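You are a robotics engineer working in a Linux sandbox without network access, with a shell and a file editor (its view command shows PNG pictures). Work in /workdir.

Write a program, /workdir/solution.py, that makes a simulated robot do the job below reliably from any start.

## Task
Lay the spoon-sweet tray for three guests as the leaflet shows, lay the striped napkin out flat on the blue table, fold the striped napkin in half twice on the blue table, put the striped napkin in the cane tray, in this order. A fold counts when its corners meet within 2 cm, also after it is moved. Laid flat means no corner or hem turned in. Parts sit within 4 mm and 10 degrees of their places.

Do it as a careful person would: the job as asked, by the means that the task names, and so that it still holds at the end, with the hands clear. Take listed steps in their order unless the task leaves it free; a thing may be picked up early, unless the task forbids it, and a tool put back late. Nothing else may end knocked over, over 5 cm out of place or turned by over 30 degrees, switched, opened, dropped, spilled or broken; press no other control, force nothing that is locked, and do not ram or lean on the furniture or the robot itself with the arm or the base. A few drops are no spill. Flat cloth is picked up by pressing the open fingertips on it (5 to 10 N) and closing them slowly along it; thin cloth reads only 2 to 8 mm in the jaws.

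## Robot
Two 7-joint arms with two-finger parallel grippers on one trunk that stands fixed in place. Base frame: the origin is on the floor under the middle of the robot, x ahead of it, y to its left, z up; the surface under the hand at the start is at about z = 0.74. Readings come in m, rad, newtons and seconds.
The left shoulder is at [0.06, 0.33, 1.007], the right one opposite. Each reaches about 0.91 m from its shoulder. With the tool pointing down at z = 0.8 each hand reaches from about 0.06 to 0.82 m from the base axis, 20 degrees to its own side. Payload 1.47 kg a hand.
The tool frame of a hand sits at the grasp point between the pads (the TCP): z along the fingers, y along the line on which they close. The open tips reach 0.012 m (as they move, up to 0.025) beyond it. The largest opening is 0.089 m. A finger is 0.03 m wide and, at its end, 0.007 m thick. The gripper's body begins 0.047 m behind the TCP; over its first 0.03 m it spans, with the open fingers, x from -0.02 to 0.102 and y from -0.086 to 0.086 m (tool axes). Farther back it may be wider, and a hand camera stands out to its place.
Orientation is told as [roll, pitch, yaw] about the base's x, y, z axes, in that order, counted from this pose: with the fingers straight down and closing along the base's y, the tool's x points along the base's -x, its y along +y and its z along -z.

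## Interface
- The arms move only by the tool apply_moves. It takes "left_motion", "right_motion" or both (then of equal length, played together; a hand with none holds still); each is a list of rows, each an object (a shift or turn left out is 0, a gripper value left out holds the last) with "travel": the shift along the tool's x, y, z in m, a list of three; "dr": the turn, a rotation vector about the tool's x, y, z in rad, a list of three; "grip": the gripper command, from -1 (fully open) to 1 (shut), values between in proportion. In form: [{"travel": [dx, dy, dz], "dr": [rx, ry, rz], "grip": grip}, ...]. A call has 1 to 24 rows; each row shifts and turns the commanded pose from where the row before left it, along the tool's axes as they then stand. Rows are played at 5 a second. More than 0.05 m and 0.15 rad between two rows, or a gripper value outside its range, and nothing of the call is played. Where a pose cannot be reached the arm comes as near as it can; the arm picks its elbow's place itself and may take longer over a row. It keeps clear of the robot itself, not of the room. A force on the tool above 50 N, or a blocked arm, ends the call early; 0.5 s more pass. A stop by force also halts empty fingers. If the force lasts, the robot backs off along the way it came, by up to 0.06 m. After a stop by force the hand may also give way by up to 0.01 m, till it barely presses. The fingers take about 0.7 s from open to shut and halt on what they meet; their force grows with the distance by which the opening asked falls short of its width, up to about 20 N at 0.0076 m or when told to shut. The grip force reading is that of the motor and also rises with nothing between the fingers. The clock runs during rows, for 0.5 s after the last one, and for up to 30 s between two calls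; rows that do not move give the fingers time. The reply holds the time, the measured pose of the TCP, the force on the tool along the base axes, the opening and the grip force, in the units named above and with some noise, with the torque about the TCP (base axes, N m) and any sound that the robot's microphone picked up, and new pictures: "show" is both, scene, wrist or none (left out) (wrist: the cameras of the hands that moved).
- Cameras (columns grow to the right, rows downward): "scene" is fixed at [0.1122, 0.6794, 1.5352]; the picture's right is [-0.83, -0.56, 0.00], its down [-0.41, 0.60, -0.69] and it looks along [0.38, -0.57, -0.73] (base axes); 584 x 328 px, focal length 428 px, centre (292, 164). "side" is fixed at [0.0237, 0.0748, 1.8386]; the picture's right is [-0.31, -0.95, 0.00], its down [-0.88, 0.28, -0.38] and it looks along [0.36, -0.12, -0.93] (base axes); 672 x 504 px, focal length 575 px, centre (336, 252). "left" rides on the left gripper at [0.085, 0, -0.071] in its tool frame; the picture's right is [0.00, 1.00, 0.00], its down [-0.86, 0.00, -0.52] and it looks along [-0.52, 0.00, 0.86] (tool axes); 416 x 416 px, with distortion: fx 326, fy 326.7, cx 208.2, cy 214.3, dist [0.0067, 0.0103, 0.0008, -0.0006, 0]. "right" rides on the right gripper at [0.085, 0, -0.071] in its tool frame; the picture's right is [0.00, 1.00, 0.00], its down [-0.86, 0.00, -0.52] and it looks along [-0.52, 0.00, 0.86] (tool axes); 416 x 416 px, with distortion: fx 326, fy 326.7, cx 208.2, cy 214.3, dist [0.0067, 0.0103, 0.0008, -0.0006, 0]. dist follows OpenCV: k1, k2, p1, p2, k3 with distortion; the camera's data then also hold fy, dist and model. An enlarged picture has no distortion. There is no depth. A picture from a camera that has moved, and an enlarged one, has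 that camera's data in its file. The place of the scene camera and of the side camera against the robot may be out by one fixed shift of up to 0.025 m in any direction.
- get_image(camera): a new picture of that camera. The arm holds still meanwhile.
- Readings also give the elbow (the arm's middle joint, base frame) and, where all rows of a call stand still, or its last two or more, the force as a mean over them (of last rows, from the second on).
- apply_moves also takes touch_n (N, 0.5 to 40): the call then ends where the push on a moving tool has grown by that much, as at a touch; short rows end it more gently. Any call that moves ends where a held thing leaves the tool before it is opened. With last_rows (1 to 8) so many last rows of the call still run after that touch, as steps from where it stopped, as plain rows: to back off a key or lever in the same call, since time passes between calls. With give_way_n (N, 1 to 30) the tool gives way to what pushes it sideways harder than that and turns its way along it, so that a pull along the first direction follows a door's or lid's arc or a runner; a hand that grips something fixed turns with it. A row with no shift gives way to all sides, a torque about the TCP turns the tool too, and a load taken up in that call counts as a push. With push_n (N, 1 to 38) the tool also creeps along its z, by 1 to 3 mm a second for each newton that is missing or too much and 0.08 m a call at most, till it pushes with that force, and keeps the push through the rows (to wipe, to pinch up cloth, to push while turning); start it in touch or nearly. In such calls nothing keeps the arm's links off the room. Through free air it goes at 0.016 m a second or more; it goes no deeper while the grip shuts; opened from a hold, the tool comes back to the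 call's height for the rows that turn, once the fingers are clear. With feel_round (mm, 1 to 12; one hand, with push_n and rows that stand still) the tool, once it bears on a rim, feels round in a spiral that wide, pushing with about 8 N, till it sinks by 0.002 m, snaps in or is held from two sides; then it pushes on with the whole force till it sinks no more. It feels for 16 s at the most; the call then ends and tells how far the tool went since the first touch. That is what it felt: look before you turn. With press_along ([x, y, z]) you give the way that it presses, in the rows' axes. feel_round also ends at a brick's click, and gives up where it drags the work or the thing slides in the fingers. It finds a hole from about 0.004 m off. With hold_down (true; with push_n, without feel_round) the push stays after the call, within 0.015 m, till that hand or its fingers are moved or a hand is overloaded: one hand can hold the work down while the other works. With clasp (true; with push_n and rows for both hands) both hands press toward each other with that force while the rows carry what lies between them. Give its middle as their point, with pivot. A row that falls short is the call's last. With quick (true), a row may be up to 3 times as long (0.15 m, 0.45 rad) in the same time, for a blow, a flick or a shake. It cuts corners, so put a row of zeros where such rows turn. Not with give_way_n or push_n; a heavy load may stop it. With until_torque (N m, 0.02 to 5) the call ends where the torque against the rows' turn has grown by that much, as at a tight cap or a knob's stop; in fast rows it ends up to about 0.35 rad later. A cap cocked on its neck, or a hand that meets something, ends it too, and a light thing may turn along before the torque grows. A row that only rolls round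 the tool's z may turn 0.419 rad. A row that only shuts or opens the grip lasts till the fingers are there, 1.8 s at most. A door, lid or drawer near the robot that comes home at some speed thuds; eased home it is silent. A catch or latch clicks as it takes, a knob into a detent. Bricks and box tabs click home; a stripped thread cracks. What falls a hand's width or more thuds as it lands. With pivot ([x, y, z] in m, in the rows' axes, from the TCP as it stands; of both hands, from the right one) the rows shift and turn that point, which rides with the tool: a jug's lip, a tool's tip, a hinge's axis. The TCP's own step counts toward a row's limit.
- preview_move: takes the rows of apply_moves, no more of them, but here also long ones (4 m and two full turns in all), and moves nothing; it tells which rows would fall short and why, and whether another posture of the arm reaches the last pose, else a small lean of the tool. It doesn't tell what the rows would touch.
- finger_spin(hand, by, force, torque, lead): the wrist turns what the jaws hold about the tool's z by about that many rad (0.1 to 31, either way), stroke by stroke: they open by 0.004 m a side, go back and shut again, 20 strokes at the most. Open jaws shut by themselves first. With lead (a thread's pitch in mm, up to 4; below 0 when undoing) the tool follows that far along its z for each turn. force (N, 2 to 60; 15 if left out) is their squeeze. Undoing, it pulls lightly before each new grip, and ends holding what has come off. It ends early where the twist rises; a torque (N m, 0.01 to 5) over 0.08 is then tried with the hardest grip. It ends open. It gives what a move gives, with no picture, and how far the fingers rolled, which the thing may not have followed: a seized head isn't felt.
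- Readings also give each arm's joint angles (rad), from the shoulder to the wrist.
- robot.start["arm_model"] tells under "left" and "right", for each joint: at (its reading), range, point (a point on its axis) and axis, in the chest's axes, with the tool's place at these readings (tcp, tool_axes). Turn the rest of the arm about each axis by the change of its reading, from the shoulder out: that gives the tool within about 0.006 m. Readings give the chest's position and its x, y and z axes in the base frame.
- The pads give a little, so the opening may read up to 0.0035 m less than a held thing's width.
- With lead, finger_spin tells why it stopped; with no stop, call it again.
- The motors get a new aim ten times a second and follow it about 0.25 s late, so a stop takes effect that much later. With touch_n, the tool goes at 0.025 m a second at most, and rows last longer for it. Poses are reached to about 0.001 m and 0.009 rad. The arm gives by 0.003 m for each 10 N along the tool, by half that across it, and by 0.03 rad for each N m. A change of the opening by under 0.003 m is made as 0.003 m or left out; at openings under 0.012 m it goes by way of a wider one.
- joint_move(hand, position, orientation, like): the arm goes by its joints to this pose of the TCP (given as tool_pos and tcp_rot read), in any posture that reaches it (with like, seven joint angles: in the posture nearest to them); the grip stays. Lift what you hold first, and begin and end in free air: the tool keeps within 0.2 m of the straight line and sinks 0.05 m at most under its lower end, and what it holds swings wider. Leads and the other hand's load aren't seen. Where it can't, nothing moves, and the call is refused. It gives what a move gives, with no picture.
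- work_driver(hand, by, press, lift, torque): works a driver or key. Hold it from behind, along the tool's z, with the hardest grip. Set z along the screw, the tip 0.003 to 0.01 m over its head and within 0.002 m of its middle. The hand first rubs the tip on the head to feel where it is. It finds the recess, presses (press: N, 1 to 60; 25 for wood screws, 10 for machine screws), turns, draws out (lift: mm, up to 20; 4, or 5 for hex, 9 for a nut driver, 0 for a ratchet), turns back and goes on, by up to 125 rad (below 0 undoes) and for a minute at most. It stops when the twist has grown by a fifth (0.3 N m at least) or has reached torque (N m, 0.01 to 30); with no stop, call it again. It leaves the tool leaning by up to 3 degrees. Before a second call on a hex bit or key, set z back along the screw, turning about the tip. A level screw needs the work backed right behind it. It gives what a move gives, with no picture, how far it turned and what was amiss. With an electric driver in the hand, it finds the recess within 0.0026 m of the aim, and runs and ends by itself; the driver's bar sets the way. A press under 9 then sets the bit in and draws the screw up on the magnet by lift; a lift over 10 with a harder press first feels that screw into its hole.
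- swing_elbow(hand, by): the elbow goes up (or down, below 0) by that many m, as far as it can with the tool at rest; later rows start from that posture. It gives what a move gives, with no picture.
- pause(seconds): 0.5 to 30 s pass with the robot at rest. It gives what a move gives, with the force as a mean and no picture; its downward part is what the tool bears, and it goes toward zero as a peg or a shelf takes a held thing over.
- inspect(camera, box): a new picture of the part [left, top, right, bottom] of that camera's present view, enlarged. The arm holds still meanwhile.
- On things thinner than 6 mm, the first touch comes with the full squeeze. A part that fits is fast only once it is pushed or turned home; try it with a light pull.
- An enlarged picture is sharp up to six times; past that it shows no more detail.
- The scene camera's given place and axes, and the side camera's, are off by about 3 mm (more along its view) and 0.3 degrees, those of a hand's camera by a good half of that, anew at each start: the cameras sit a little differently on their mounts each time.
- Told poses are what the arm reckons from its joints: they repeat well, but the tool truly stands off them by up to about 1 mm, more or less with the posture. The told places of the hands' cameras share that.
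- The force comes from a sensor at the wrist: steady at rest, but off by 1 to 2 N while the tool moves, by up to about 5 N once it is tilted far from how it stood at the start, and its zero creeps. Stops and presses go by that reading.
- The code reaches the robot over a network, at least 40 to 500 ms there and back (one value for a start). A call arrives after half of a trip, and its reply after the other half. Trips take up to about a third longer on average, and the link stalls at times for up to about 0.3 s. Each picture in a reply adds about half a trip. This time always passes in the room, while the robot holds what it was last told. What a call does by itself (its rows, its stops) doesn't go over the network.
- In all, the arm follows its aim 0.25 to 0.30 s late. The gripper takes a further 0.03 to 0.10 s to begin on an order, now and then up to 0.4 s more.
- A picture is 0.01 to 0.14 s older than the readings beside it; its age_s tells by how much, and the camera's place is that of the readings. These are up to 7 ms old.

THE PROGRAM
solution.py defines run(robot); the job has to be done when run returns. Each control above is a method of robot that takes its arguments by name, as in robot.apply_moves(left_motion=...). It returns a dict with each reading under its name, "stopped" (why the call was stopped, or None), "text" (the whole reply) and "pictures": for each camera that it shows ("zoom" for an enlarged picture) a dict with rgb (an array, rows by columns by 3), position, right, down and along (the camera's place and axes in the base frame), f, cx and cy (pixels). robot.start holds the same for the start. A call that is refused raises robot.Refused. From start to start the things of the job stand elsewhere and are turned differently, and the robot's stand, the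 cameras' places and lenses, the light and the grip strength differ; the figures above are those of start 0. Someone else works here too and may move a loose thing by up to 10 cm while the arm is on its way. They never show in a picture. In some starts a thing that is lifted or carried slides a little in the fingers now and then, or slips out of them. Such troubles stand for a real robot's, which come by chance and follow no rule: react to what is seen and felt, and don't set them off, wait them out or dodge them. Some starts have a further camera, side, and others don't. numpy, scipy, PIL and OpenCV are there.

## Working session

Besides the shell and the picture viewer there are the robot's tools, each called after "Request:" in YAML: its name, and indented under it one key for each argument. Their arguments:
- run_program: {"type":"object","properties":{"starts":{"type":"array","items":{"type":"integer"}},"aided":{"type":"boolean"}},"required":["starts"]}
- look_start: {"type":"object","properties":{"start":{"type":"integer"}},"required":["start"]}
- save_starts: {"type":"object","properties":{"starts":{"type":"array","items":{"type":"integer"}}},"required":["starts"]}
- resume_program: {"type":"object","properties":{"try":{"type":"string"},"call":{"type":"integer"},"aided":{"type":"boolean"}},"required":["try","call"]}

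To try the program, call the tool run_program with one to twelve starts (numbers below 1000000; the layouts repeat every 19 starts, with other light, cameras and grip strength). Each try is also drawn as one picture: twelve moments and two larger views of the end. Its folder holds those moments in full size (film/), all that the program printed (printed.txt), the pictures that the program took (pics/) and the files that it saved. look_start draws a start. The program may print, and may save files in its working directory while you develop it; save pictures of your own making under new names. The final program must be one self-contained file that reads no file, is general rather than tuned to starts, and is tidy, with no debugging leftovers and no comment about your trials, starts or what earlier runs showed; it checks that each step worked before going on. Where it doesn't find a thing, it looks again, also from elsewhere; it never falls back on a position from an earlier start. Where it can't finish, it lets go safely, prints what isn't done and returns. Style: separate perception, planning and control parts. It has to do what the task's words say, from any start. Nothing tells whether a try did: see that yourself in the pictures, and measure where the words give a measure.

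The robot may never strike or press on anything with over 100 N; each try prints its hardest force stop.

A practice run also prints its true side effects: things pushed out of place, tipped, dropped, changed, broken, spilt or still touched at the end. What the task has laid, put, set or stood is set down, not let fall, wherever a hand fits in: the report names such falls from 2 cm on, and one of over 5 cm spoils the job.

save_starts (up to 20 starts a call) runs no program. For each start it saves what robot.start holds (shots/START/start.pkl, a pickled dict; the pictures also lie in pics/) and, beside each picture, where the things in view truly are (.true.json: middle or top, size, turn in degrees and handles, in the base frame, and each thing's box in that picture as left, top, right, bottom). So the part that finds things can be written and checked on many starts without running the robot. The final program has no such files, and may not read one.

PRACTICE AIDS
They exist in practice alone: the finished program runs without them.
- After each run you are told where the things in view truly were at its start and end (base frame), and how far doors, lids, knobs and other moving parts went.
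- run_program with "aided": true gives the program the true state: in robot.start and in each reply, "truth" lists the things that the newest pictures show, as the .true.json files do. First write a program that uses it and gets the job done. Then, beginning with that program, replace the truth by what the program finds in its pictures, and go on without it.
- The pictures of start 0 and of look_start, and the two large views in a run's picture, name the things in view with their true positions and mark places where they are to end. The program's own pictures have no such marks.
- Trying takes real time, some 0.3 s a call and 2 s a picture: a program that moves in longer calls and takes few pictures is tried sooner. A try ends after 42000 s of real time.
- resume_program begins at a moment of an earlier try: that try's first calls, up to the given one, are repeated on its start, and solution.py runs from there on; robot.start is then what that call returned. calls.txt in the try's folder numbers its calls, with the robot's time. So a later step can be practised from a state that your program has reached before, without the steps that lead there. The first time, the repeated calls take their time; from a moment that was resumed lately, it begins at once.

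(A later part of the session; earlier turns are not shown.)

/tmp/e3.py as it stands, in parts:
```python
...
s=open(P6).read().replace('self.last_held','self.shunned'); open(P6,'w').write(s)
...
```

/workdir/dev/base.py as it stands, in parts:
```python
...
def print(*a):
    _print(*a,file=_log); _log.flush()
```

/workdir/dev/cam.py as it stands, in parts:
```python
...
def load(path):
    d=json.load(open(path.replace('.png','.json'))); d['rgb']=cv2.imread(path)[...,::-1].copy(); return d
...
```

```bash
cd /workdir; sed -n '2460,2640p' solution.py
```

```text
        opening = next(iter(carry.pinches.values())).style.opening
        shifts = {hand: pinch.shift_to_open(hand, self.arms.pose(hand), wider) for hand, pinch in carry.pinches.items()}
        self.work_jaws(shifts, opening + wider, 3, 7)
        self.rise(shifts)

    def rise(self, hands):
        self.arms.follow({hand: [self.arms.pose(hand).moved(up=0.07)] for hand in hands}, speed=0.15)

    def trace(self, carry, lines, speed=0.15):
        self.arms.follow_through(carry.poses(lines), speed)

    def stretch(self, carry):
        """Draws the hands apart until the hem between them is taut, and gives the span at which it just is not."""
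        arms = self.arms
        arms.follow(carry.poses(carry.down[:1]), speed=0.012, touch_n=2)
        tips = [arms.pose(hand).p + TIP_LENGTH * arms.pose(hand).R[:, 2] for hand in HANDS]
        taut = (arms.force("right") - arms.force("left")) @ unit(tips[0] - tips[1]) / 2
        return dist(*tips) - 0.003 - 0.001 * np.clip(taut, 0, 10)

    def flatten(self, cloth):
        """Wipes over a flaw in a napkin that is nearly flat, for as long as that helps. A flaw that outlasts
        wiping and spreading is tucked under, so the napkin is turned over. Any other napkin is spread."""
        flaw, solids = cloth.flaw(), self.scene.solids()
        if cloth.share > 0.94 and cloth.has_size(0, slack=0.012) and DEEPEST_FLAWS[0] <= flaw.depth < 0.04:
            self.nearly_flat += 1
            wipe = plan_wipe(flaw, solids)
            if wipe.margin > 0 and all(dist(flaw.xy, old.xy) > 0.04 or flaw.depth < old.depth - 0.0025 for old in self.wiped):
                return self.wipe(cloth, flaw, wipe)
            self.vain_wipes += 1
            flip = self.vain_wipes > (flaw.depth < 0.011) and plan_flip(cloth, flaw, self.site, solids)
            if flip and flip.margin > -0.002:
                return self.flip(cloth, flip)
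        self.spread(cloth)

    def flip(self, cloth, carry):
        """Lays the napkin with its free hem upside down, for the next spreading to take it by that hem."""
        self.pinch_up(cloth, carry)
        self.trace(carry, carry.up + carry.down)
        self.undo_pinches(carry)
        self.scene.napkin, self.shunned, self.wiped = self.site.xy, [carry.down[2].end(hand) for hand in HANDS], []
        self.last_share, self.vain_wipes, self.may_turn, self.flipped = 0.4, 0, False, True

    def wipe(self, cloth, flaw, wipe):
        arms, hand = self.arms, wipe.hand
        self.bench.take_turn(hand)
        self.come_over(cloth, {hand: wipe.poses[0]}, WIPE_OPENINGS[0])
        self.touch_down(hand)
        rows = [dict(row_between(a, b), grip=grip_command(opening))
                for a, b, opening in zip(wipe.poses, wipe.poses[1:], WIPE_OPENINGS[1:])]
        arms.play({hand: [STILL] * 4 + rows}, push_n=5)
        self.rise([hand])
        self.wiped.append(flaw)

    def slide(self, cloth, stops):
        """Presses on the napkin and takes it through stops, each a place and the turn up to there."""
        stroke = plan_sliding([(cloth.centre, 0.0), *stops], self.scene.table, self.scene.solids())
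        arms, hand = self.arms, stroke.hand
        if stroke.margin < -0.005:
            return
        self.bench.take_turn(hand)
        self.come_over(cloth, {hand: stroke.poses[0]}, PRESS_OPENING)
        arms.raise_elbow(hand)
        self.touch_down(hand)
        arms.play({hand: [STILL] * 3}, push_n=4)
        first = arms.pose(hand)
        arms.go(hand, *(pose.at_height(first.height) for pose in stroke.poses[1:]), speed=0.08, push_n=4)
        goal, turn = arms.pose(hand).xy, arms.pose(hand).yaw - first.yaw
        self.rise([hand])
        self.shunned = [goal + turn2(turn) @ (spot - cloth.centre) for spot in self.shunned]
        self.scene.napkin, self.spines = goal, [spine + turn for spine in self.spines]

    def turn(self, cloth, angle, goal):
        self.slide(cloth, [*turning_at(self.pivot, angle), (goal, angle)])

    def spread(self, cloth):
        """Lays the napkin out by two of its tips, or else by one. Where that brings no gain, the pinch is varied."""
        first = self.last_share is None
        self.shunned, self.wiped = self.shunned + [flaw.xy for flaw in self.wiped[-1:]], []
        self.stalls = 0 if first or cloth.share > min(self.last_share + 0.06, 0.85) else self.stalls + 1
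        self.last_share = cloth.share
        style, carry = OTHER_STYLES[(self.stalls - 1) % len(OTHER_STYLES)] if self.stalls else PLAIN, None
        stuck, self.flipped = self.flipped or self.stalls > 0 or cloth.share > 0.85 and not cloth.has_size(0), False
        setting = stuck, style, self.site, self.scene.table, self.scene.solids()
        if not first and self.stalls % 4 != 3 and cloth.share > 0.32:
            carry, turn = choose_spreading(cloth, self.shunned, *setting)
            askew, off_site = abs(turn) > 0.3, dist(cloth.centre, self.site.xy) > 0.012
            turning = askew and self.may_turn and cloth.share < 0.94 or (askew or off_site) and not carry and cloth.share > 0.7
            self.may_turn = not turning
            if turning:
                self.turn(cloth, turn, self.site.xy)
                cloth = self.view()
                carry, _ = choose_spreading(cloth, self.shunned, *setting)
        if carry:
            self.pinch_up(cloth, carry)
            self.shunned = [carry.down[-1].end(hand) for hand in HANDS]
            self.trace(carry, carry.up, 0.18)
            span = self.stretch(carry)
            self.trace(carry, [replace(line, span=span) for line in carry.down])
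        else:
            hanging = 0.3 if self.stalls > 1 or self.shunned else 0.0
            carry = choose_tug(cloth, self.shunned, first, style, hanging, self.site, self.scene.solids())
            self.pinch_up(cloth, carry)
            self.shunned = []
            self.trace(carry, carry.up + carry.down, 0.15)
        self.undo_pinches(carry, WIDER_TO_SPREAD)
        self.scene.napkin = self.site.xy

    def fold(self, cloth):
        carry = plan_fold(cloth, self.site, self.scene.table, self.scene.solids())
        if carry.margin < -0.008:
            return self.turn(cloth, wrap(self.site.yaw - cloth.box().yaw, np.pi / 2), self.site.xy)
        self.check_tray()
        self.pinch_up(cloth, carry)
        self.trace(carry, carry.up + carry.down, 0.12)
        self.let_go_of_spine()
        self.spines, self.scene.napkin = [carry.down[-1].yaw], carry.down[-1].moved(-0.05, 0).middle
        self.shunned, self.wiped, self.last_share, self.vain_wipes = [], [], 1.0, 0

    def let_go_of_spine(self):
        arms = self.arms
        arms.set_opening(HANDS, 0.012 + max(map(arms.opening, HANDS)), rows=3)
        arms.follow({hand: [pose.at(pose.p - 0.035 * pose.R[:, 2]), pose.at(pose.p - 0.05 * pose.R[:, 2] + 0.06 * UP)]
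                     for hand, pose in zip(HANDS, map(arms.pose, HANDS))}, speed=0.1)
        arms.set_opening(HANDS, 0.04)

    def fold_across(self, cloth):
        """A pinch on the table is not sure of both layers. So the jaws take one end by its faces, and lay it on the other."""
        length = dist(*cloth.corners_toward(self.spines[0] + np.pi))
        handle = self.take(cloth, lambda cloth: end_handle(cloth, self.spines[0], length))
        self.arms.follow_through({"right": plan_turnover(handle, length)}, 0.08)
        self.let_go_of_corner()
        self.spines = [handle.inward - np.pi / 2, handle.inward + np.pi]
        self.scene.napkin = handle.xy + turn2(handle.inward) @ (0.75 * length, -0.04)

    def stow(self, cloth):
        def handle_of(cloth):
            return corner_handle(cloth, self.spines)

        scene = self.scene
        if plan_stowing(scene.basket, self.others()).margin < 0.02:
            self.push_out(cloth, handle_of)
            persist("the cane tray is out of reach", self.slide_basket, toward_home(scene.basket, self.basket_home, scene.napkin))
            cloth = self.view()
        self.arms.follow_through({"right": plan_hoisting(self.take(cloth, handle_of))}, 0.1)
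        self.lay_in_basket()
        if not lies_stowed(self.find_basket(), scene):
            persist("the napkin is not folded", self.fetch)
            raise Setback("it does not lie folded in the cane tray")

    def push_out(self, cloth, handle_of):
        """Slides the folded napkin until a handle of it juts out over the table's edge, and gives that as it then lies."""
        table, ahead, edge = self.scene.table, heading(SCOOP_YAW), scooping_place(self.scene.table)
        for _ in range(5):
            if not cloth.fits_box(len(self.spines)):
                break
            handle = handle_of(cloth)
            turn, seen = wrap(SCOOP_YAW - handle.inward), edge - (edge_error(cloth.view, table, edge), 0.0)
            overhang = (seen[0] - handle.xy[0]) / ahead[0]
            if abs(overhang - handle.overhang) < 0.0045 and abs(turn) < 0.1 and dist(handle.xy + overhang * ahead, seen) < 0.012:
                return replace(handle, overhang=overhang)
            stops = [(xy, 0.0) for xy in lane(table) if xy[1] < cloth.centre[1]] or turning_at(cloth.centre, turn * (abs(turn) > 0.5))
            self.slide(cloth, [*stops, (seen - handle.overhang * ahead + turn2(turn) @ (cloth.centre - handle.xy), turn)])
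            cloth = self.view()
        raise Setback("it does not lie ready at the table's edge")

    def take(self, cloth, handle_of):
        """Takes all layers of a handle by their faces, and gives the handle as it lay."""
        arms = self.arms
        for _ in range(3):
            handle = self.push_out(cloth, handle_of)
            poses = plan_scoop(handle)
            self.bench.travel("right", poses[0], SCOOP_OPENING)
            if arms.go("right", *poses[1:3], speed=0.08) == "done" and arms.go("right", *poses[3:], speed=0.03) == "done":
                self.work_upper_finger(0.0, 9)
                if arms.opening("right") > 0.0015:
                    return handle
                self.let_go_of_corner()
            else:
                arms.go("right", poses[1].at_height(arms.pose("right").height), poses[0], speed=0.08)
            cloth = self.view()
        self.give_up_folds(cloth)
```

```bash
cd /workdir; cat > dev/flat081.py <<'E'
import glob, json, numpy as np, cv2
tiles=[]
for d in sorted(glob.glob('/workdir/runs/081_*')):
    seq=[]
    for f in sorted(glob.glob(d+'/pics/*_right.png'),key=lambda f:int(f.split('/')[-1].split('_')[0])):
        c=json.load(open(f[:-4]+'.json')); p=np.array(c['position']); a=np.array(c['along'])
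        L=(0.742-p[2])/a[2]; mid=p+a*L
        if not (0.44<L<0.50 and a[2]<-0.9 and mid[1]<0.12): continue
        g=np.arange(0.21,-0.21,-0.001); X,Y=np.meshgrid(mid[0]+g,mid[1]+g,indexing='ij')
        P=np.stack([X,Y,0*X+0.742],-1)-p; z=P@a
        u=c['cx']+c['f']*(P@np.array(c['right']))/z; v=c['cy']+c['fy']*(P@np.array(c['down']))/z
        im=cv2.remap(cv2.imread(f),u.astype('f'),v.astype('f'),cv2.INTER_CUBIC); b,gr,r=im.astype(float).transpose(2,0,1)
        red=((r>1.55*gr)&(r>1.55*b)&(b>0.62*gr)&(r>60)).sum()
        seq.append((int(f.split('/')[-1].split('_')[0]),red,im))
    m=max(s[1] for s in seq)
    print(d[-3:],' '.join('%d:%d'%(s[0],100*s[1]/m) for s in seq))
    k,_,im=[s for s in seq if s[1]>0.85*m][-1]
    cv2.putText(im,f'{d[-3:]} pic {k}',(5,18),0,0.6,(0,255,255),2); tiles.append(im[:420,:420])
cv2.imwrite('/workdir/v/flat081.png',np.vstack([np.hstack(tiles[i:i+4]) for i in range(0,12,4)]))
E
python3 dev/flat081.py
```

```text
386 25:4 27:9 30:25 32:10 419:25 431:33 449:47 468:92 486:100 508:51 517:51 528:28 545:29 558:29
387 25:0 28:4 30:24 33:4 369:23 381:25 400:30 419:68 437:92 454:95 462:97 480:97 504:43 515:43 527:43 536:28 549:27 561:16 574:29 593:50 610:42 628:31 646:75 663:98 672:100 680:98 700:99 722:50 733:51 743:26 759:27 772:27
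388 24:0 27:0 29:24 32:6 353:24 366:37 385:70 404:99 426:44 437:44 447:24 458:24 471:34 490:56 510:78 528:92 545:98 554:98 572:59 590:93 608:91 626:89 645:86 664:99 672:99 681:98 689:98 707:99 727:92 745:99 764:93 782:100 803:50 813:51 824:26 836:26 852:25 862:27 874:23 887:32 907:31 920:40 939:80 956:90 975:95 983:96 1005:51 1015:51 1025:23 1036:22 1050:40 1067:42 1086:94 1095:94 1103:94 1120:98 1142:57 1152:57 1162:22 1178:22 1191:22
389 27:1 30:0 32:24 35:22 355:24 367:26 389:51 410:98 432:43 444:43 454:42 464:22 476:23 489:44 509:75 529:99 537:100 558:51 571:51 580:50 589:24 605:26 615:26
390 24:3 27:3 29:24 32:21 395:24 407:27 430:37 449:87 468:100 492:53 506:54 516:26 527:26 539:44 560:34 580:43 599:39 613:24 627:25 642:19 654:23 667:53 686:58 707:87 716:65 735:96 745:97 755:97 772:99 795:58 806:58 817:21 829:21 844:21
391 25:13 27:12 30:31 32:28 427:29 439:39 458:75 470:66 489:99 509:100 531:44 543:43 553:27 565:28 581:28 594:32 613:39 635:42 654:49 665:50 678:39 700:43 720:39 740:43 760:64 779:67 790:64 809:90 828:91 848:90 866:94 874:97 892:57 910:95 918:95 935:55 954:96 963:97 976:97 995:99 1008:98 1024:59 1042:91 1062:96 1070:96 1091:50 1103:50 1113:23 1125:23 1140:22
392 24:0 27:0 29:23 32:13 118:0 120:0 123:22 125:13 445:23 457:35 475:80 495:100 503:99 527:44 538:45 548:28 558:28 579:55 598:63 617:95 625:96 633:96 652:57 672:62 689:95 698:96 721:49 731:49 740:23 753:23 768:23 780:34 800:34 818:96 826:97 849:55 861:53 870:22 885:22 913:34 931:39 951:40 972:37 984:35 1001:34 1014:33 1026:32 1045:24 1058:32 1075:36 1093:64 1111:86 1128:93 1148:96 1170:49 1181:50 1191:24 1207:25
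393 25:12 27:9 30:21 32:28 134:12 136:9 138:22 141:28 163:24 166:8 168:9 170:28 201:12 203:9 205:22 207:28 227:23 229:8 231:10 233:28 512:27 523:26 533:25 544:23 557:27 570:31 590:66 592:66 611:59 629:97 648:98 671:94 690:100 698:99 736:50 746:51 756:51 766:27 781:28
394 25:0 27:0 30:14 32:19 368:24 380:31 408:0 410:0 412:22 414:33 418:34 436:91 457:94 465:97 490:43 501:43 511:29 524:29 540:29 553:23 565:26 578:39 596:43 607:44 625:40 644:60 661:92 680:95 688:95 712:60 714:60 724:58 747:62 759:37 773:39 791:49 812:84 829:96 838:96 846:96 862:65 881:98 889:98 897:97 922:43 932:43 940:44 951:28 963:28 975:35 995:55 1013:98 1021:98 1029:97 1050:99 1068:100 1093:51 1103:51 1111:51 1121:21 1133:21 1146:36 1165:45 1183:49 1201:51 1211:56 1225:56 1235:58 1254:36 1273:96 1297:48 1309:48 1318:24 1330:24 1346:24 1359:45 1377:78 1395:95 1403:95 1421:60 1438:98 1446:98 1454:98 1479:57 1490:57 1500:22 1515:23
395 25:2 28:7 30:24 33:8 359:24 371:35 389:74 411:99 431:43 433:44 452:100 489:44 500:44 511:28 523:28 539:28 552:28
396 24:0 27:0 29:23 32:8 398:23 410:33 431:60 450:91 458:91 476:58 494:100 503:99 520:58 539:79 557:96 566:96 589:50 600:50 610:24 623:24 638:23 647:23
397 26:4 29:2 31:21 34:25 402:26 414:24 424:25 444:49 463:97 488:52 500:54 510:25 521:23 533:33 551:95 570:96 589:100 597:98 605:98 622:59 637:57 654:48 673:84 692:93 700:93 708:93 726:97 734:97 753:97 772:99 795:50 808:50 818:28 832:28
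```

View /workdir/v/flat081.png

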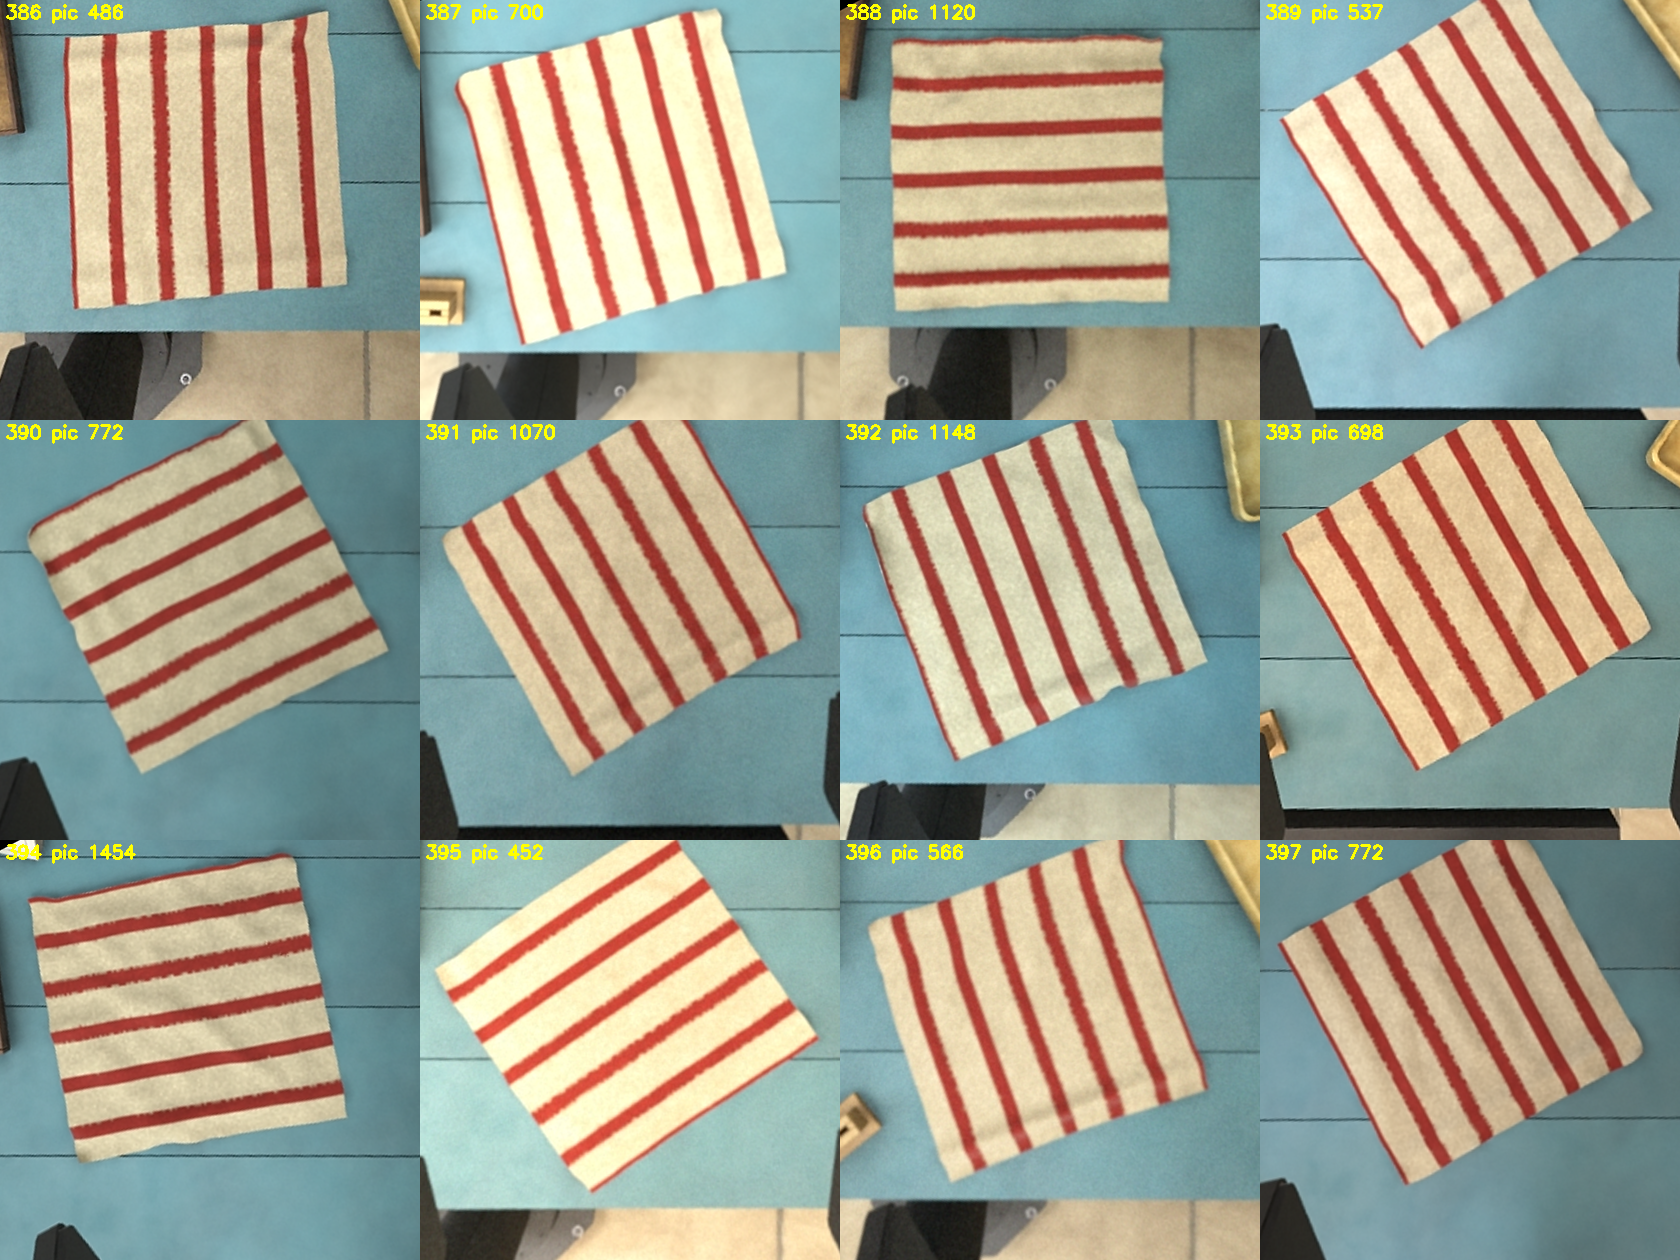

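```bash
cd /workdir; grep -n "DEEPEST_FLAWS" solution.py; cat > dev/flat081b.py <<'E'
import json, numpy as np, cv2
picks={386:486,387:700,388:1120,389:537,390:772,391:1070,392:1148,393:698,394:1454,395:452,396:566,397:772}
rows=[]
for s,k in picks.items():
    f=f'/workdir/runs/081_start{s}/pics/{k:03d}_right.png'
    c=json.load(open(f[:-4]+'.json')); p=np.array(c['position']); a=np.array(c['along']); mid=p+a*(0.742-p[2])/a[2]
    g=np.arange(0.3,-0.3,-0.001); X,Y=np.meshgrid(mid[0]+g,mid[1]+g,indexing='ij')
    P=np.stack([X,Y,0*X+0.742],-1)-p; z=P@a
    u=c['cx']+c['f']*(P@np.array(c['right']))/z; v=c['cy']+c['fy']*(P@np.array(c['down']))/z
    im=cv2.remap(cv2.imread(f),u.astype('f'),v.astype('f'),cv2.INTER_CUBIC); b,gr,r=im.astype(float).transpose(2,0,1)
    m=cv2.morphologyEx((r>b*0.95).astype('u1'),cv2.MORPH_OPEN,np.ones((2,2),'u1')); n,l=cv2.connectedComponents(m); m=(l==l[280,300]).astype('u1')
    ct=max(cv2.findContours(m,0,1)[0],key=len); R=cv2.minAreaRect(ct); B=cv2.boxPoints(R); ct=ct[:,0]
    print(s,'size',np.round(R[1]),'area cm2',m.sum()//100)
    T=[]
    for q in B:
        q=ct[np.linalg.norm(ct-q,axis=1).argmin()]
        T.append(cv2.resize(cv2.getRectSubPix(im,(64,64),tuple(map(float,q))),(192,192),interpolation=cv2.INTER_CUBIC))
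    row=np.hstack(T); cv2.putText(row,str(s),(4,18),0,0.6,(0,255,255),2); row[:,-3:]=0; row[-2:]=0; rows.append(row)
cv2.imwrite('/workdir/v/corners081.png',np.vstack([np.hstack(rows[i:i+2]) for i in range(0,12,2)]))
E
python3 dev/flat081b.py
python3 - <<'E'
import glob,cv2,numpy as np
T=[]
for s,lo,hi in ((392,84,104),(393,98,121),(393,142,150),(393,171,188),(393,208,214)):
    for f in sorted(glob.glob(f'/workdir/runs/081_start{s}/pics/*.png')):
        k=int(f.split('/')[-1].split('_')[0])
        if lo<=k<=hi:
            im=cv2.resize(cv2.imread(f),(270,270)); cv2.putText(im,f'{s} {f.split("/")[-1][:-4]}',(4,16),0,0.55,(0,255,255),2); T.append(im)
print(len(T))
while len(T)%6: T.append(T[0]*0)
cv2.imwrite('/workdir/v/resurvey081.png',np.vstack([np.hstack(T[i:i+6]) for i in range(0,len(T),6)]))
E
sed -n '1944,2004p;2119,2186p' solution.py
```

```text
709:DEEPEST_FLAWS = (0.0068, 0.0092, 0.016)
860:        return self.has_size(folds, slack) and self.flaw().depth < DEEPEST_FLAWS[folds] + slack
2483:        if cloth.share > 0.94 and cloth.has_size(0, slack=0.012) and DEEPEST_FLAWS[0] <= flaw.depth < 0.04:
386 size [277. 281.] area cm2 737
387 size [281. 279.] area cm2 758
388 size [274. 278.] area cm2 738
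389 size [274. 278.] area cm2 742
390 size [275. 281.] area cm2 742
391 size [275. 283.] area cm2 751
392 size [276. 275.] area cm2 730
393 size [281. 285.] area cm2 776
394 size [273. 281.] area cm2 735
395 size [279. 287.] area cm2 776
396 size [274. 283.] area cm2 741
397 size [279. 279.] area cm2 755
14
    def lay(self):
        for _ in range(3):
            for seat in SEATS:
                if seat not in self.scene.seated:
                    persist(f"a {seat[0].name} is not in its pocket", self.seat_part, *seat, attempts=10)
            if self.all_seated():
                break
        else:
            raise Trouble("not all parts stay in their pockets")
        for slot in self.fork_order():
            persist("a fork is not in the rack", self.stand_fork, slot)
        self.straighten_forks()

    def all_seated(self):
        """Looks down on the tray from two sides. A part that neither view shows in its pocket is searched for anew."""
        bench, scene = self.bench, self.scene
        hand = max(HANDS, key=lambda hand: (hand in bench.calibrated, -dist(scene.tray.xy, SHOULDER[hand][:2])))
        bench.take_turn(hand)
        doubted = list(scene.seated)
        for turn in (0.0, 0.9, -0.9):
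            bench.travel(hand, overview_pose(hand, scene.tray.xy, 0.33, turn), MAX_OPENING)
            view = bench.look(hand)
            scene.refresh(view, scene.tray)
            for seat in list(doubted):
                found = fit([view], scene.seat(*seat))
                if found.score > (0.75 if seat[0] is GLASS else 0.85) and dist(found.xy, scene.seat(*seat).xy) < 0.005:
                    doubted.remove(seat)
            if not doubted:
                return True
        scene.seated = [seat for seat in scene.seated if seat not in doubted]
        bench.survey()
        return False

    def fork_order(self):
        """The rack's slots, beginning farthest from the camera, so that no fork hides the next slot."""
        scene = self.scene
        plan = plan_transfer(scene.block_fork(SLOTS[1]), scene.rack_fork(SLOTS[1]), scene.solids())
        return sorted(SLOTS, key=lambda slot: -scene.rack_fork(slot).xy @ heading(plan.place.yaw))

    def seat_part(self, kind, place):
        scene = self.scene
        for part in [part for part in scene.loose if part.kind in STOOD_UP]:
            self.stand_up(part)
        parts = [part for part in scene.loose if part.kind is kind]
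        if not parts:
            self.bench.survey()
            raise Setback("it is not to be seen")
        part = min(parts, key=lambda part: (part.lift == 0, dist(part.xy, scene.tray.xy)))
        if part.lift:
            self.move(part, Thing(kind, bare_spot((part.xy + SHARED_REACH) / 2, 0.07, scene)))
        hold = self.pick(part, lambda: part, lambda: scene.seat(kind, place))
        scene.loose.remove(part)
        self.put(hold, lambda: scene.seat(kind, place))
        self.bench.let_go(hold.plan.hand, GRIPS[kind.name].opening(GRIPS[kind.name].room_after))
        found = scene.seat(kind, place)
        seen = scene.refresh(self.bench.look(hold.plan.hand), found)
        if seen and (dist(found.xy, scene.seat(kind, place).xy) > 0.004 or kind is DISH and found.score < 0.75):
            scene.loose.append(found)
            raise Setback("it does not sit in it")
        scene.seated.append((kind, place))

    def move(self, part, goal):
        """Takes a loose part to another place on the table."""
        hold = self.pick(part, lambda: part, lambda: goal)
        self.scene.loose.remove(part)
        pose = self.held_over(hold, goal, 0.0)
        self.set_down(hold, pose, 0.0)
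        part.xy, part.yaw, part.lift = goal.xy, part.yaw + pose.yaw - hold.grasp.yaw, 0.0
        self.scene.loose.append(part)

    def hover_over(self, mark, part, goal):
        """Plans a part's transfer and brings the open hand over it, again if a close look shows things moved."""
        bench, scene = self.bench, self.scene
        grip = GRIPS[part().kind.name]
        for _ in range(4):
            plan = plan_transfer(part(), goal(), scene.solids())
            planned = [thing.xy for thing in scene.standing()]
            bench.take_turn(plan.hand)
            bench.calibrate(plan.hand, scene.tray)
            bench.travel(plan.hand, plan.pick.moved(up=HOVER), grip.opening(grip.room_before))
            view = bench.look(plan.hand)
            if not scene.refresh(view, mark):
                bench.survey()
                raise Setback("it is not where it was")
            for thing in scene.loose:
                if thing is not mark and dist(thing.xy, mark.xy) < 0.15 and view.sees(thing.corners()) > 0.8:
                    scene.refresh(view, thing)
            if max(dist(xy, thing.xy) for xy, thing in zip(planned, scene.standing())) < 0.012:
                return plan
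        raise Setback("it is never found where it was last seen")

    def pick(self, mark, part, goal):
        """Grips a part, whose place follows from the `mark`; `part` and `goal` tell where they are now."""
        arms, plan = self.arms, self.hover_over(mark, part, goal)
        part, hand = part(), plan.hand
        grip = GRIPS[part.kind.name]
        yaw = plan.pick.yaw + (wrap(part.yaw - plan.pick.yaw, np.pi) if part.kind.period else 0)
        grasp = grasp_pose(part, yaw, plan.tilt)
        above = grasp.moved(up=part.kind.height - grip.tips_at + 0.006)
        arms.go(hand, above)
        arms.settle(hand, above, tolerance=0.001)
        if arms.go(hand, grasp, touch_n=8) != "done":
            arms.go(hand, grasp.moved(up=HOVER))
            raise Setback("the fingers met something")
        arms.settle(hand, grasp)
        arms.set_opening([hand], max(grip.width - 0.009, 0), rows=5)
        if not grip.holds(arms.opening(hand)):
            self.bench.let_go(hand, grip.opening(grip.room_before))
            raise Setback("the jaws missed it")
        grasp = arms.pose(hand)
        return Hold(part, plan, grasp, (lifted(part.xy, part.lift) - grasp.p) @ grasp.R * [1, 0, 1],
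                    (part.corners() - grasp.p) @ grasp.R)

    def in_hand(self, hold):
        """The held part as it stands now."""
        pose = self.arms.pose(hold.plan.hand)
        foot = pose.p + pose.R @ hold.foot
        return Thing(hold.part.kind, foot[:2], pose.yaw, foot[2] - TABLE_Z)

    def check_hold(self, hold):
        """Gives up a part that has left the jaws, and sets one back that has slid far in them."""
        hand = hold.plan.hand
        if not GRIPS[hold.part.kind.name].holds(self.arms.opening(hand)):
            self.arms.rest()
            if self.arms.squeeze(hand) > 4:
                self.put_back(hold)
            self.bench.survey()
            raise Setback("it slipped in the fingers")
```

View /workdir/v/corners081.png

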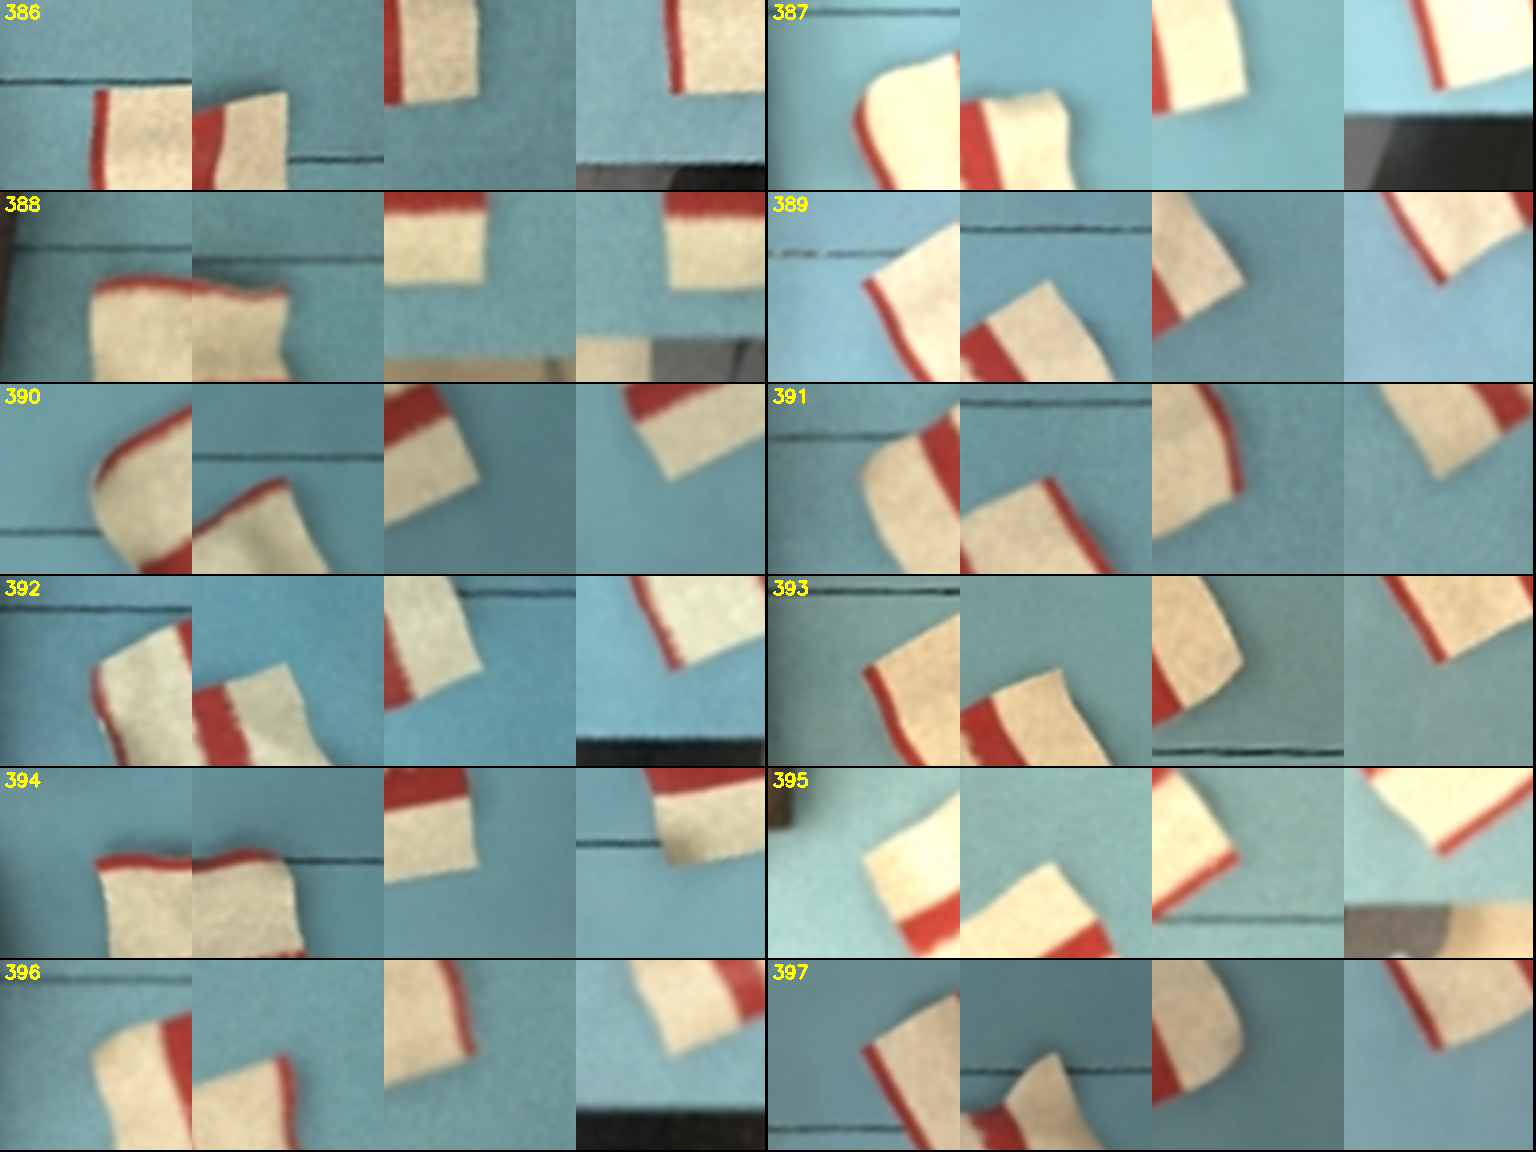

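View /workdir/v/resurvey081.png

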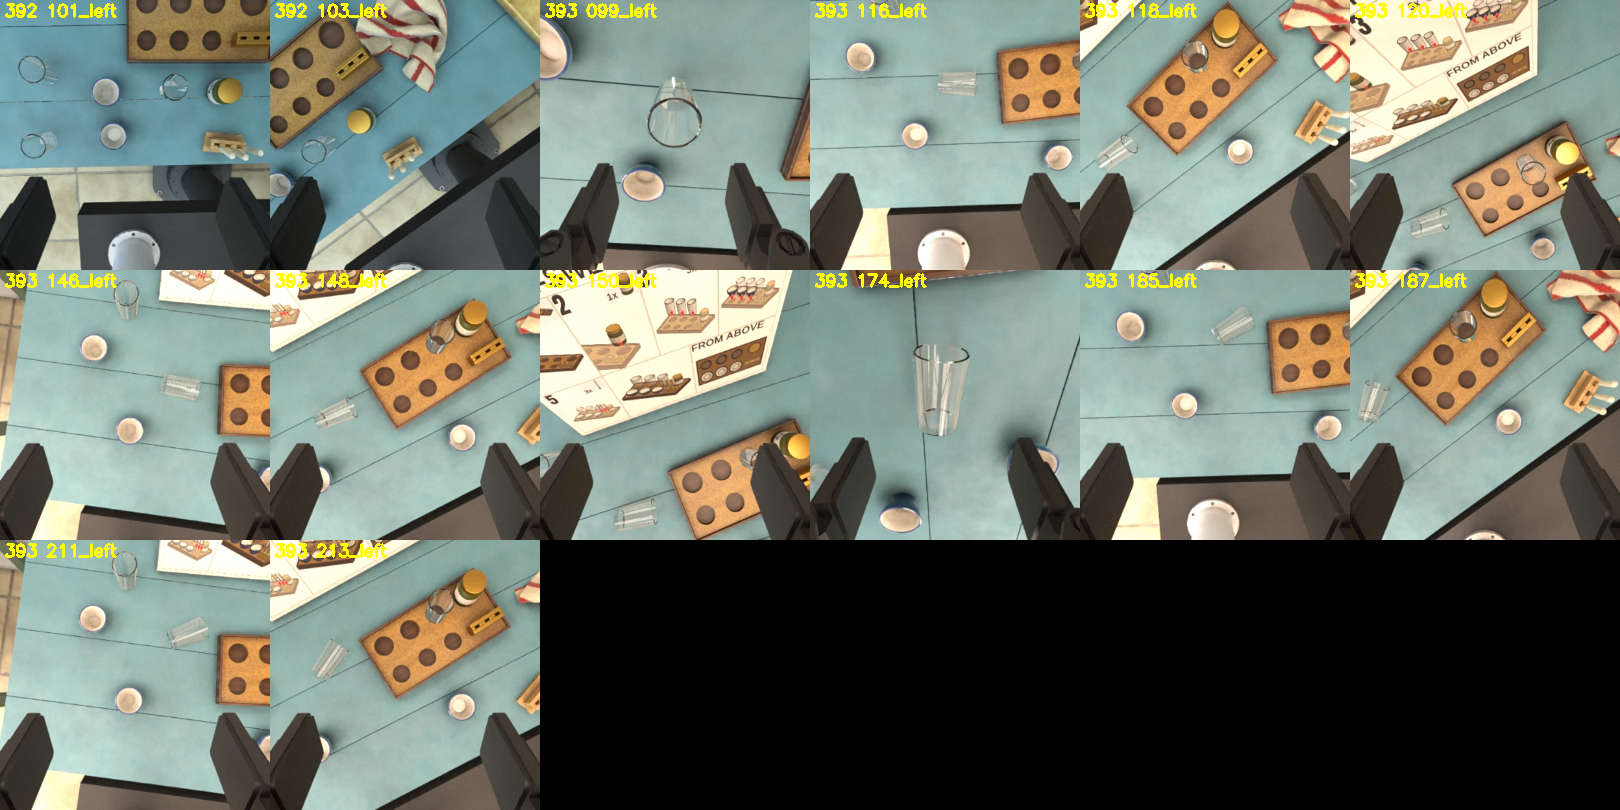

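```bash
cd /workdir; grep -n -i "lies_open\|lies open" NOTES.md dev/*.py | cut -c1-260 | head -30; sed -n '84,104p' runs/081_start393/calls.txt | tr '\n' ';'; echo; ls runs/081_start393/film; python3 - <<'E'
import glob,cv2,numpy as np
T=[]
for s,lo,hi in ((392,33,100),(393,234,285),(394,375,396)):
    for f in sorted(glob.glob(f'/workdir/runs/081_start{s}/pics/*.png')):
        k=int(f.split('/')[-1].split('_')[0])
        if lo<=k<=hi:
            im=cv2.resize(cv2.imread(f),(270,270)); cv2.putText(im,f'{s} {f.split("/")[-1][:-4]}',(4,16),0,0.55,(0,255,255),2); T.append(im)
print(len(T))
while len(T)%6: T.append(T[0]*0)
cv2.imwrite('/workdir/v/resurvey081b.png',np.vstack([np.hstack(T[i:i+6]) for i in range(0,len(T),6)]))
E
sed -n '820,865p' solution.py
```

```text
dev/base.py:69:        n=n[0]; print('NAP',s.last['time_s'],n['own_corners'],n['lies_open'],n['top_z'],{k:v for k,v in n.items() if k not in('name','centre','corners','own_corners','lies_open','top_z','box')}); return np.array(n['own_corners'])
dev/debug.py:16:                    *(['T', t[0]['lies_open'], [round(dist(C[i], C[j]) * 1000) for i, j in ((0, 1), (1, 2), (2, 3), (3, 0), (0, 2), (1, 3))], 'z', np.round((C[:, 2] - .74) * 1000).astype(int)] if t else []))
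dev/debug.py:41:                note('  #%d pic %s %s' % (s.n, kw.get('camera'), '<'.join(chain)), *([str(nap[0]['own_corners']).replace(' ',''), nap[0]['lies_open']] if nap and s.tag == 'cloth' else []))
dev/n3.py:11:        label+=' %.2f'%truth['lies_open']
dev/ortho.py:15:        cv2.putText(im,str(n[0]['lies_open']),(5,390),0,0.5,(255,255,255),1)
dev/t10.py:9:        W=0.2 if t["lies_open"]>0.36 else 0.115; g=Grid.around(t["centre"][:2],W,2*W/size)
dev/t10.py:13:        cv2.putText(o,'%s#%s T%.2f'%(d[-3:],n,t['lies_open']),(3,13),0,0.4,(255,255,255),1); T.append(o)
dev/t13.py:7:        out.append(dict(d=d[-3:],n=n,act=act,C=np.array(t['own_corners']),open=t['lies_open'],low=c.grid.low,shape=c.mask.shape,mask=np.packbits(c.mask)))
dev/t16.py:10:            out.append('#%d(%s)'%(n,' '.join('%d'%(s-200) for s in S) if t[0]['lies_open']>0.85 else '%.1f'%t[0]['lies_open'])); edge=None
dev/t30.py:6:    c=Cloth([v],Grid.around(t['centre'][:2],0.26,0.001),S); o=dict(n=n,C=C,share=c.share,T=t['lies_open'])
dev/t39.py:13:            R.append((int(d[-3:]),n,c.share*100,sd(Fr).min(),sd(c.corners()).min(),c.flaw().depth*1000,off.max(),z[off.argmax()],sd(C).min(),t['lies_open']*100))
dev/t5.py:19:        label+=' T%.2f'%truth['lies_open']
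dev/t9.py:10:        C=np.array(t['own_corners']); D=sorted(dist(C[i],C[j]) for i in range(4) for j in range(i)); T=t['lies_open']
dev/xlib.py:10:        if n: s.C = np.array(n[0]['own_corners']); s.centre = np.array(n[0]['centre'][:2]); s.open = n[0]['lies_open']
84 151.9 s apply_moves;85 152.8 s apply_moves;86 153.7 s apply_moves;87 154.6 s apply_moves;88 155.4 s apply_moves;89 157.9 s apply_moves;90 159.4 s apply_moves;91 160.6 s pause;92 162.5 s apply_moves;93 165.3 s apply_moves;94 166.6 s swing_elbow;95 167.5 s apply_moves;96 167.7 s get_image;97 169.9 s apply_moves;98 170.1 s get_image;99 172.8 s apply_moves;100 173.0 s get_image;101 175.0 s apply_moves;102 175.2 s get_image;103 177.8 s apply_moves;104 177.9 s get_image;
00_0s.png
01_40s.png
02_99s.png
03_147s.png
04_215s.png
05_346s.png
06_562s.png
07_772s.png
08_1001s.png
09_1174s.png
10_1380s.png
11_1601s.png
15
            for _ in range(6):
                slope, offset = np.polyfit(along, across, 1, w=1 / np.hypot(1, (across - slope * along - offset) / 0.002))
            normal = turn2(bearing(b - a)) @ (-slope, 1)
            lines.append((*normal, normal @ a + offset))
        pairs = [np.array([lines[k - 1], lines[k]]) for k in range(4)]
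        return np.array([np.linalg.lstsq(pair[:, :2], pair[:, 2], rcond=None)[0] for pair in pairs])

    def bluntness(self, way):
        """How wide the outline is at its very end in a way."""
        left, middle, right = ((self.outline @ heading(way + aside)).max() for aside in (0.5, 0.0, -0.5))
        return (left + right - 2 * np.cos(0.5) * middle) / np.sin(0.5)

    def flaw(self):
        """The place where the napkin falls shortest of its frame, or where a corner is blunt."""
        frame = self.frame()
        spots = np.vstack(np.linspace(frame, np.roll(frame, 1, 0), 40))
        depths = -self.grid.read(self.inside, spots)
        depths[:4] = np.maximum(depths[:4], [0.55 * self.bluntness(self.diagonal(bearing(xy - self.centre))) for xy in frame])
        worst = spots[depths.argmax()]
        ranges = np.linalg.norm(self.outline - worst, axis=1)
        near = self.outline[ranges < 1.15 * ranges.min() + 1e-4].mean(0)
        return Flaw(worst, unit(unit(worst - near) + unit(worst - self.centre)), depths.max())

    def diagonal(self, about):
        """The way of the diagonal that runs nearest to a given way."""
        return about + wrap(self.box().yaw + np.pi / 4 - about, np.pi / 2)

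    def has_size(self, folds, slack=0.0):
        """Whether the sides are as long as those of the napkin folded so many times."""
        framed, outer = (np.sort(np.linalg.norm(four - np.roll(four, 1, 0), axis=1)) for four in (self.frame(), self.corners()))
        return ((framed > SHORTEST_SIDES[folds].repeat(2) - slack).all()
                and (np.maximum(framed, outer) < LONGEST_SIDES[folds].repeat(2) + slack).all())

    def fits_box(self, folds):
        """Whether the rectangle round the napkin is about that of the one folded so many times, even if a corner droops."""
        sides = 2 * np.sort(self.box().kind.half)
        return (0.9 * SHORTEST_SIDES[folds] < sides).all() and (sides < LONGEST_SIDES[folds] + 0.006 * folds).all()

    def lies_folded(self, folds, slack=0.0):
        """Whether the outline is that of the napkin folded so many times, with no corner or hem turned in."""
        return self.has_size(folds, slack) and self.flaw().depth < DEEPEST_FLAWS[folds] + slack

    def lies_smooth(self, close_view, corner, inward):
        """Whether the top layers of the napkin folded twice lie flat out to its open corner:
        a layer that is turned back or rucked breaks the stripes, and a curled corner has another shade."""
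        colour, seen = close_view.sample(lifted(self.grid.xy, 0.004))
```

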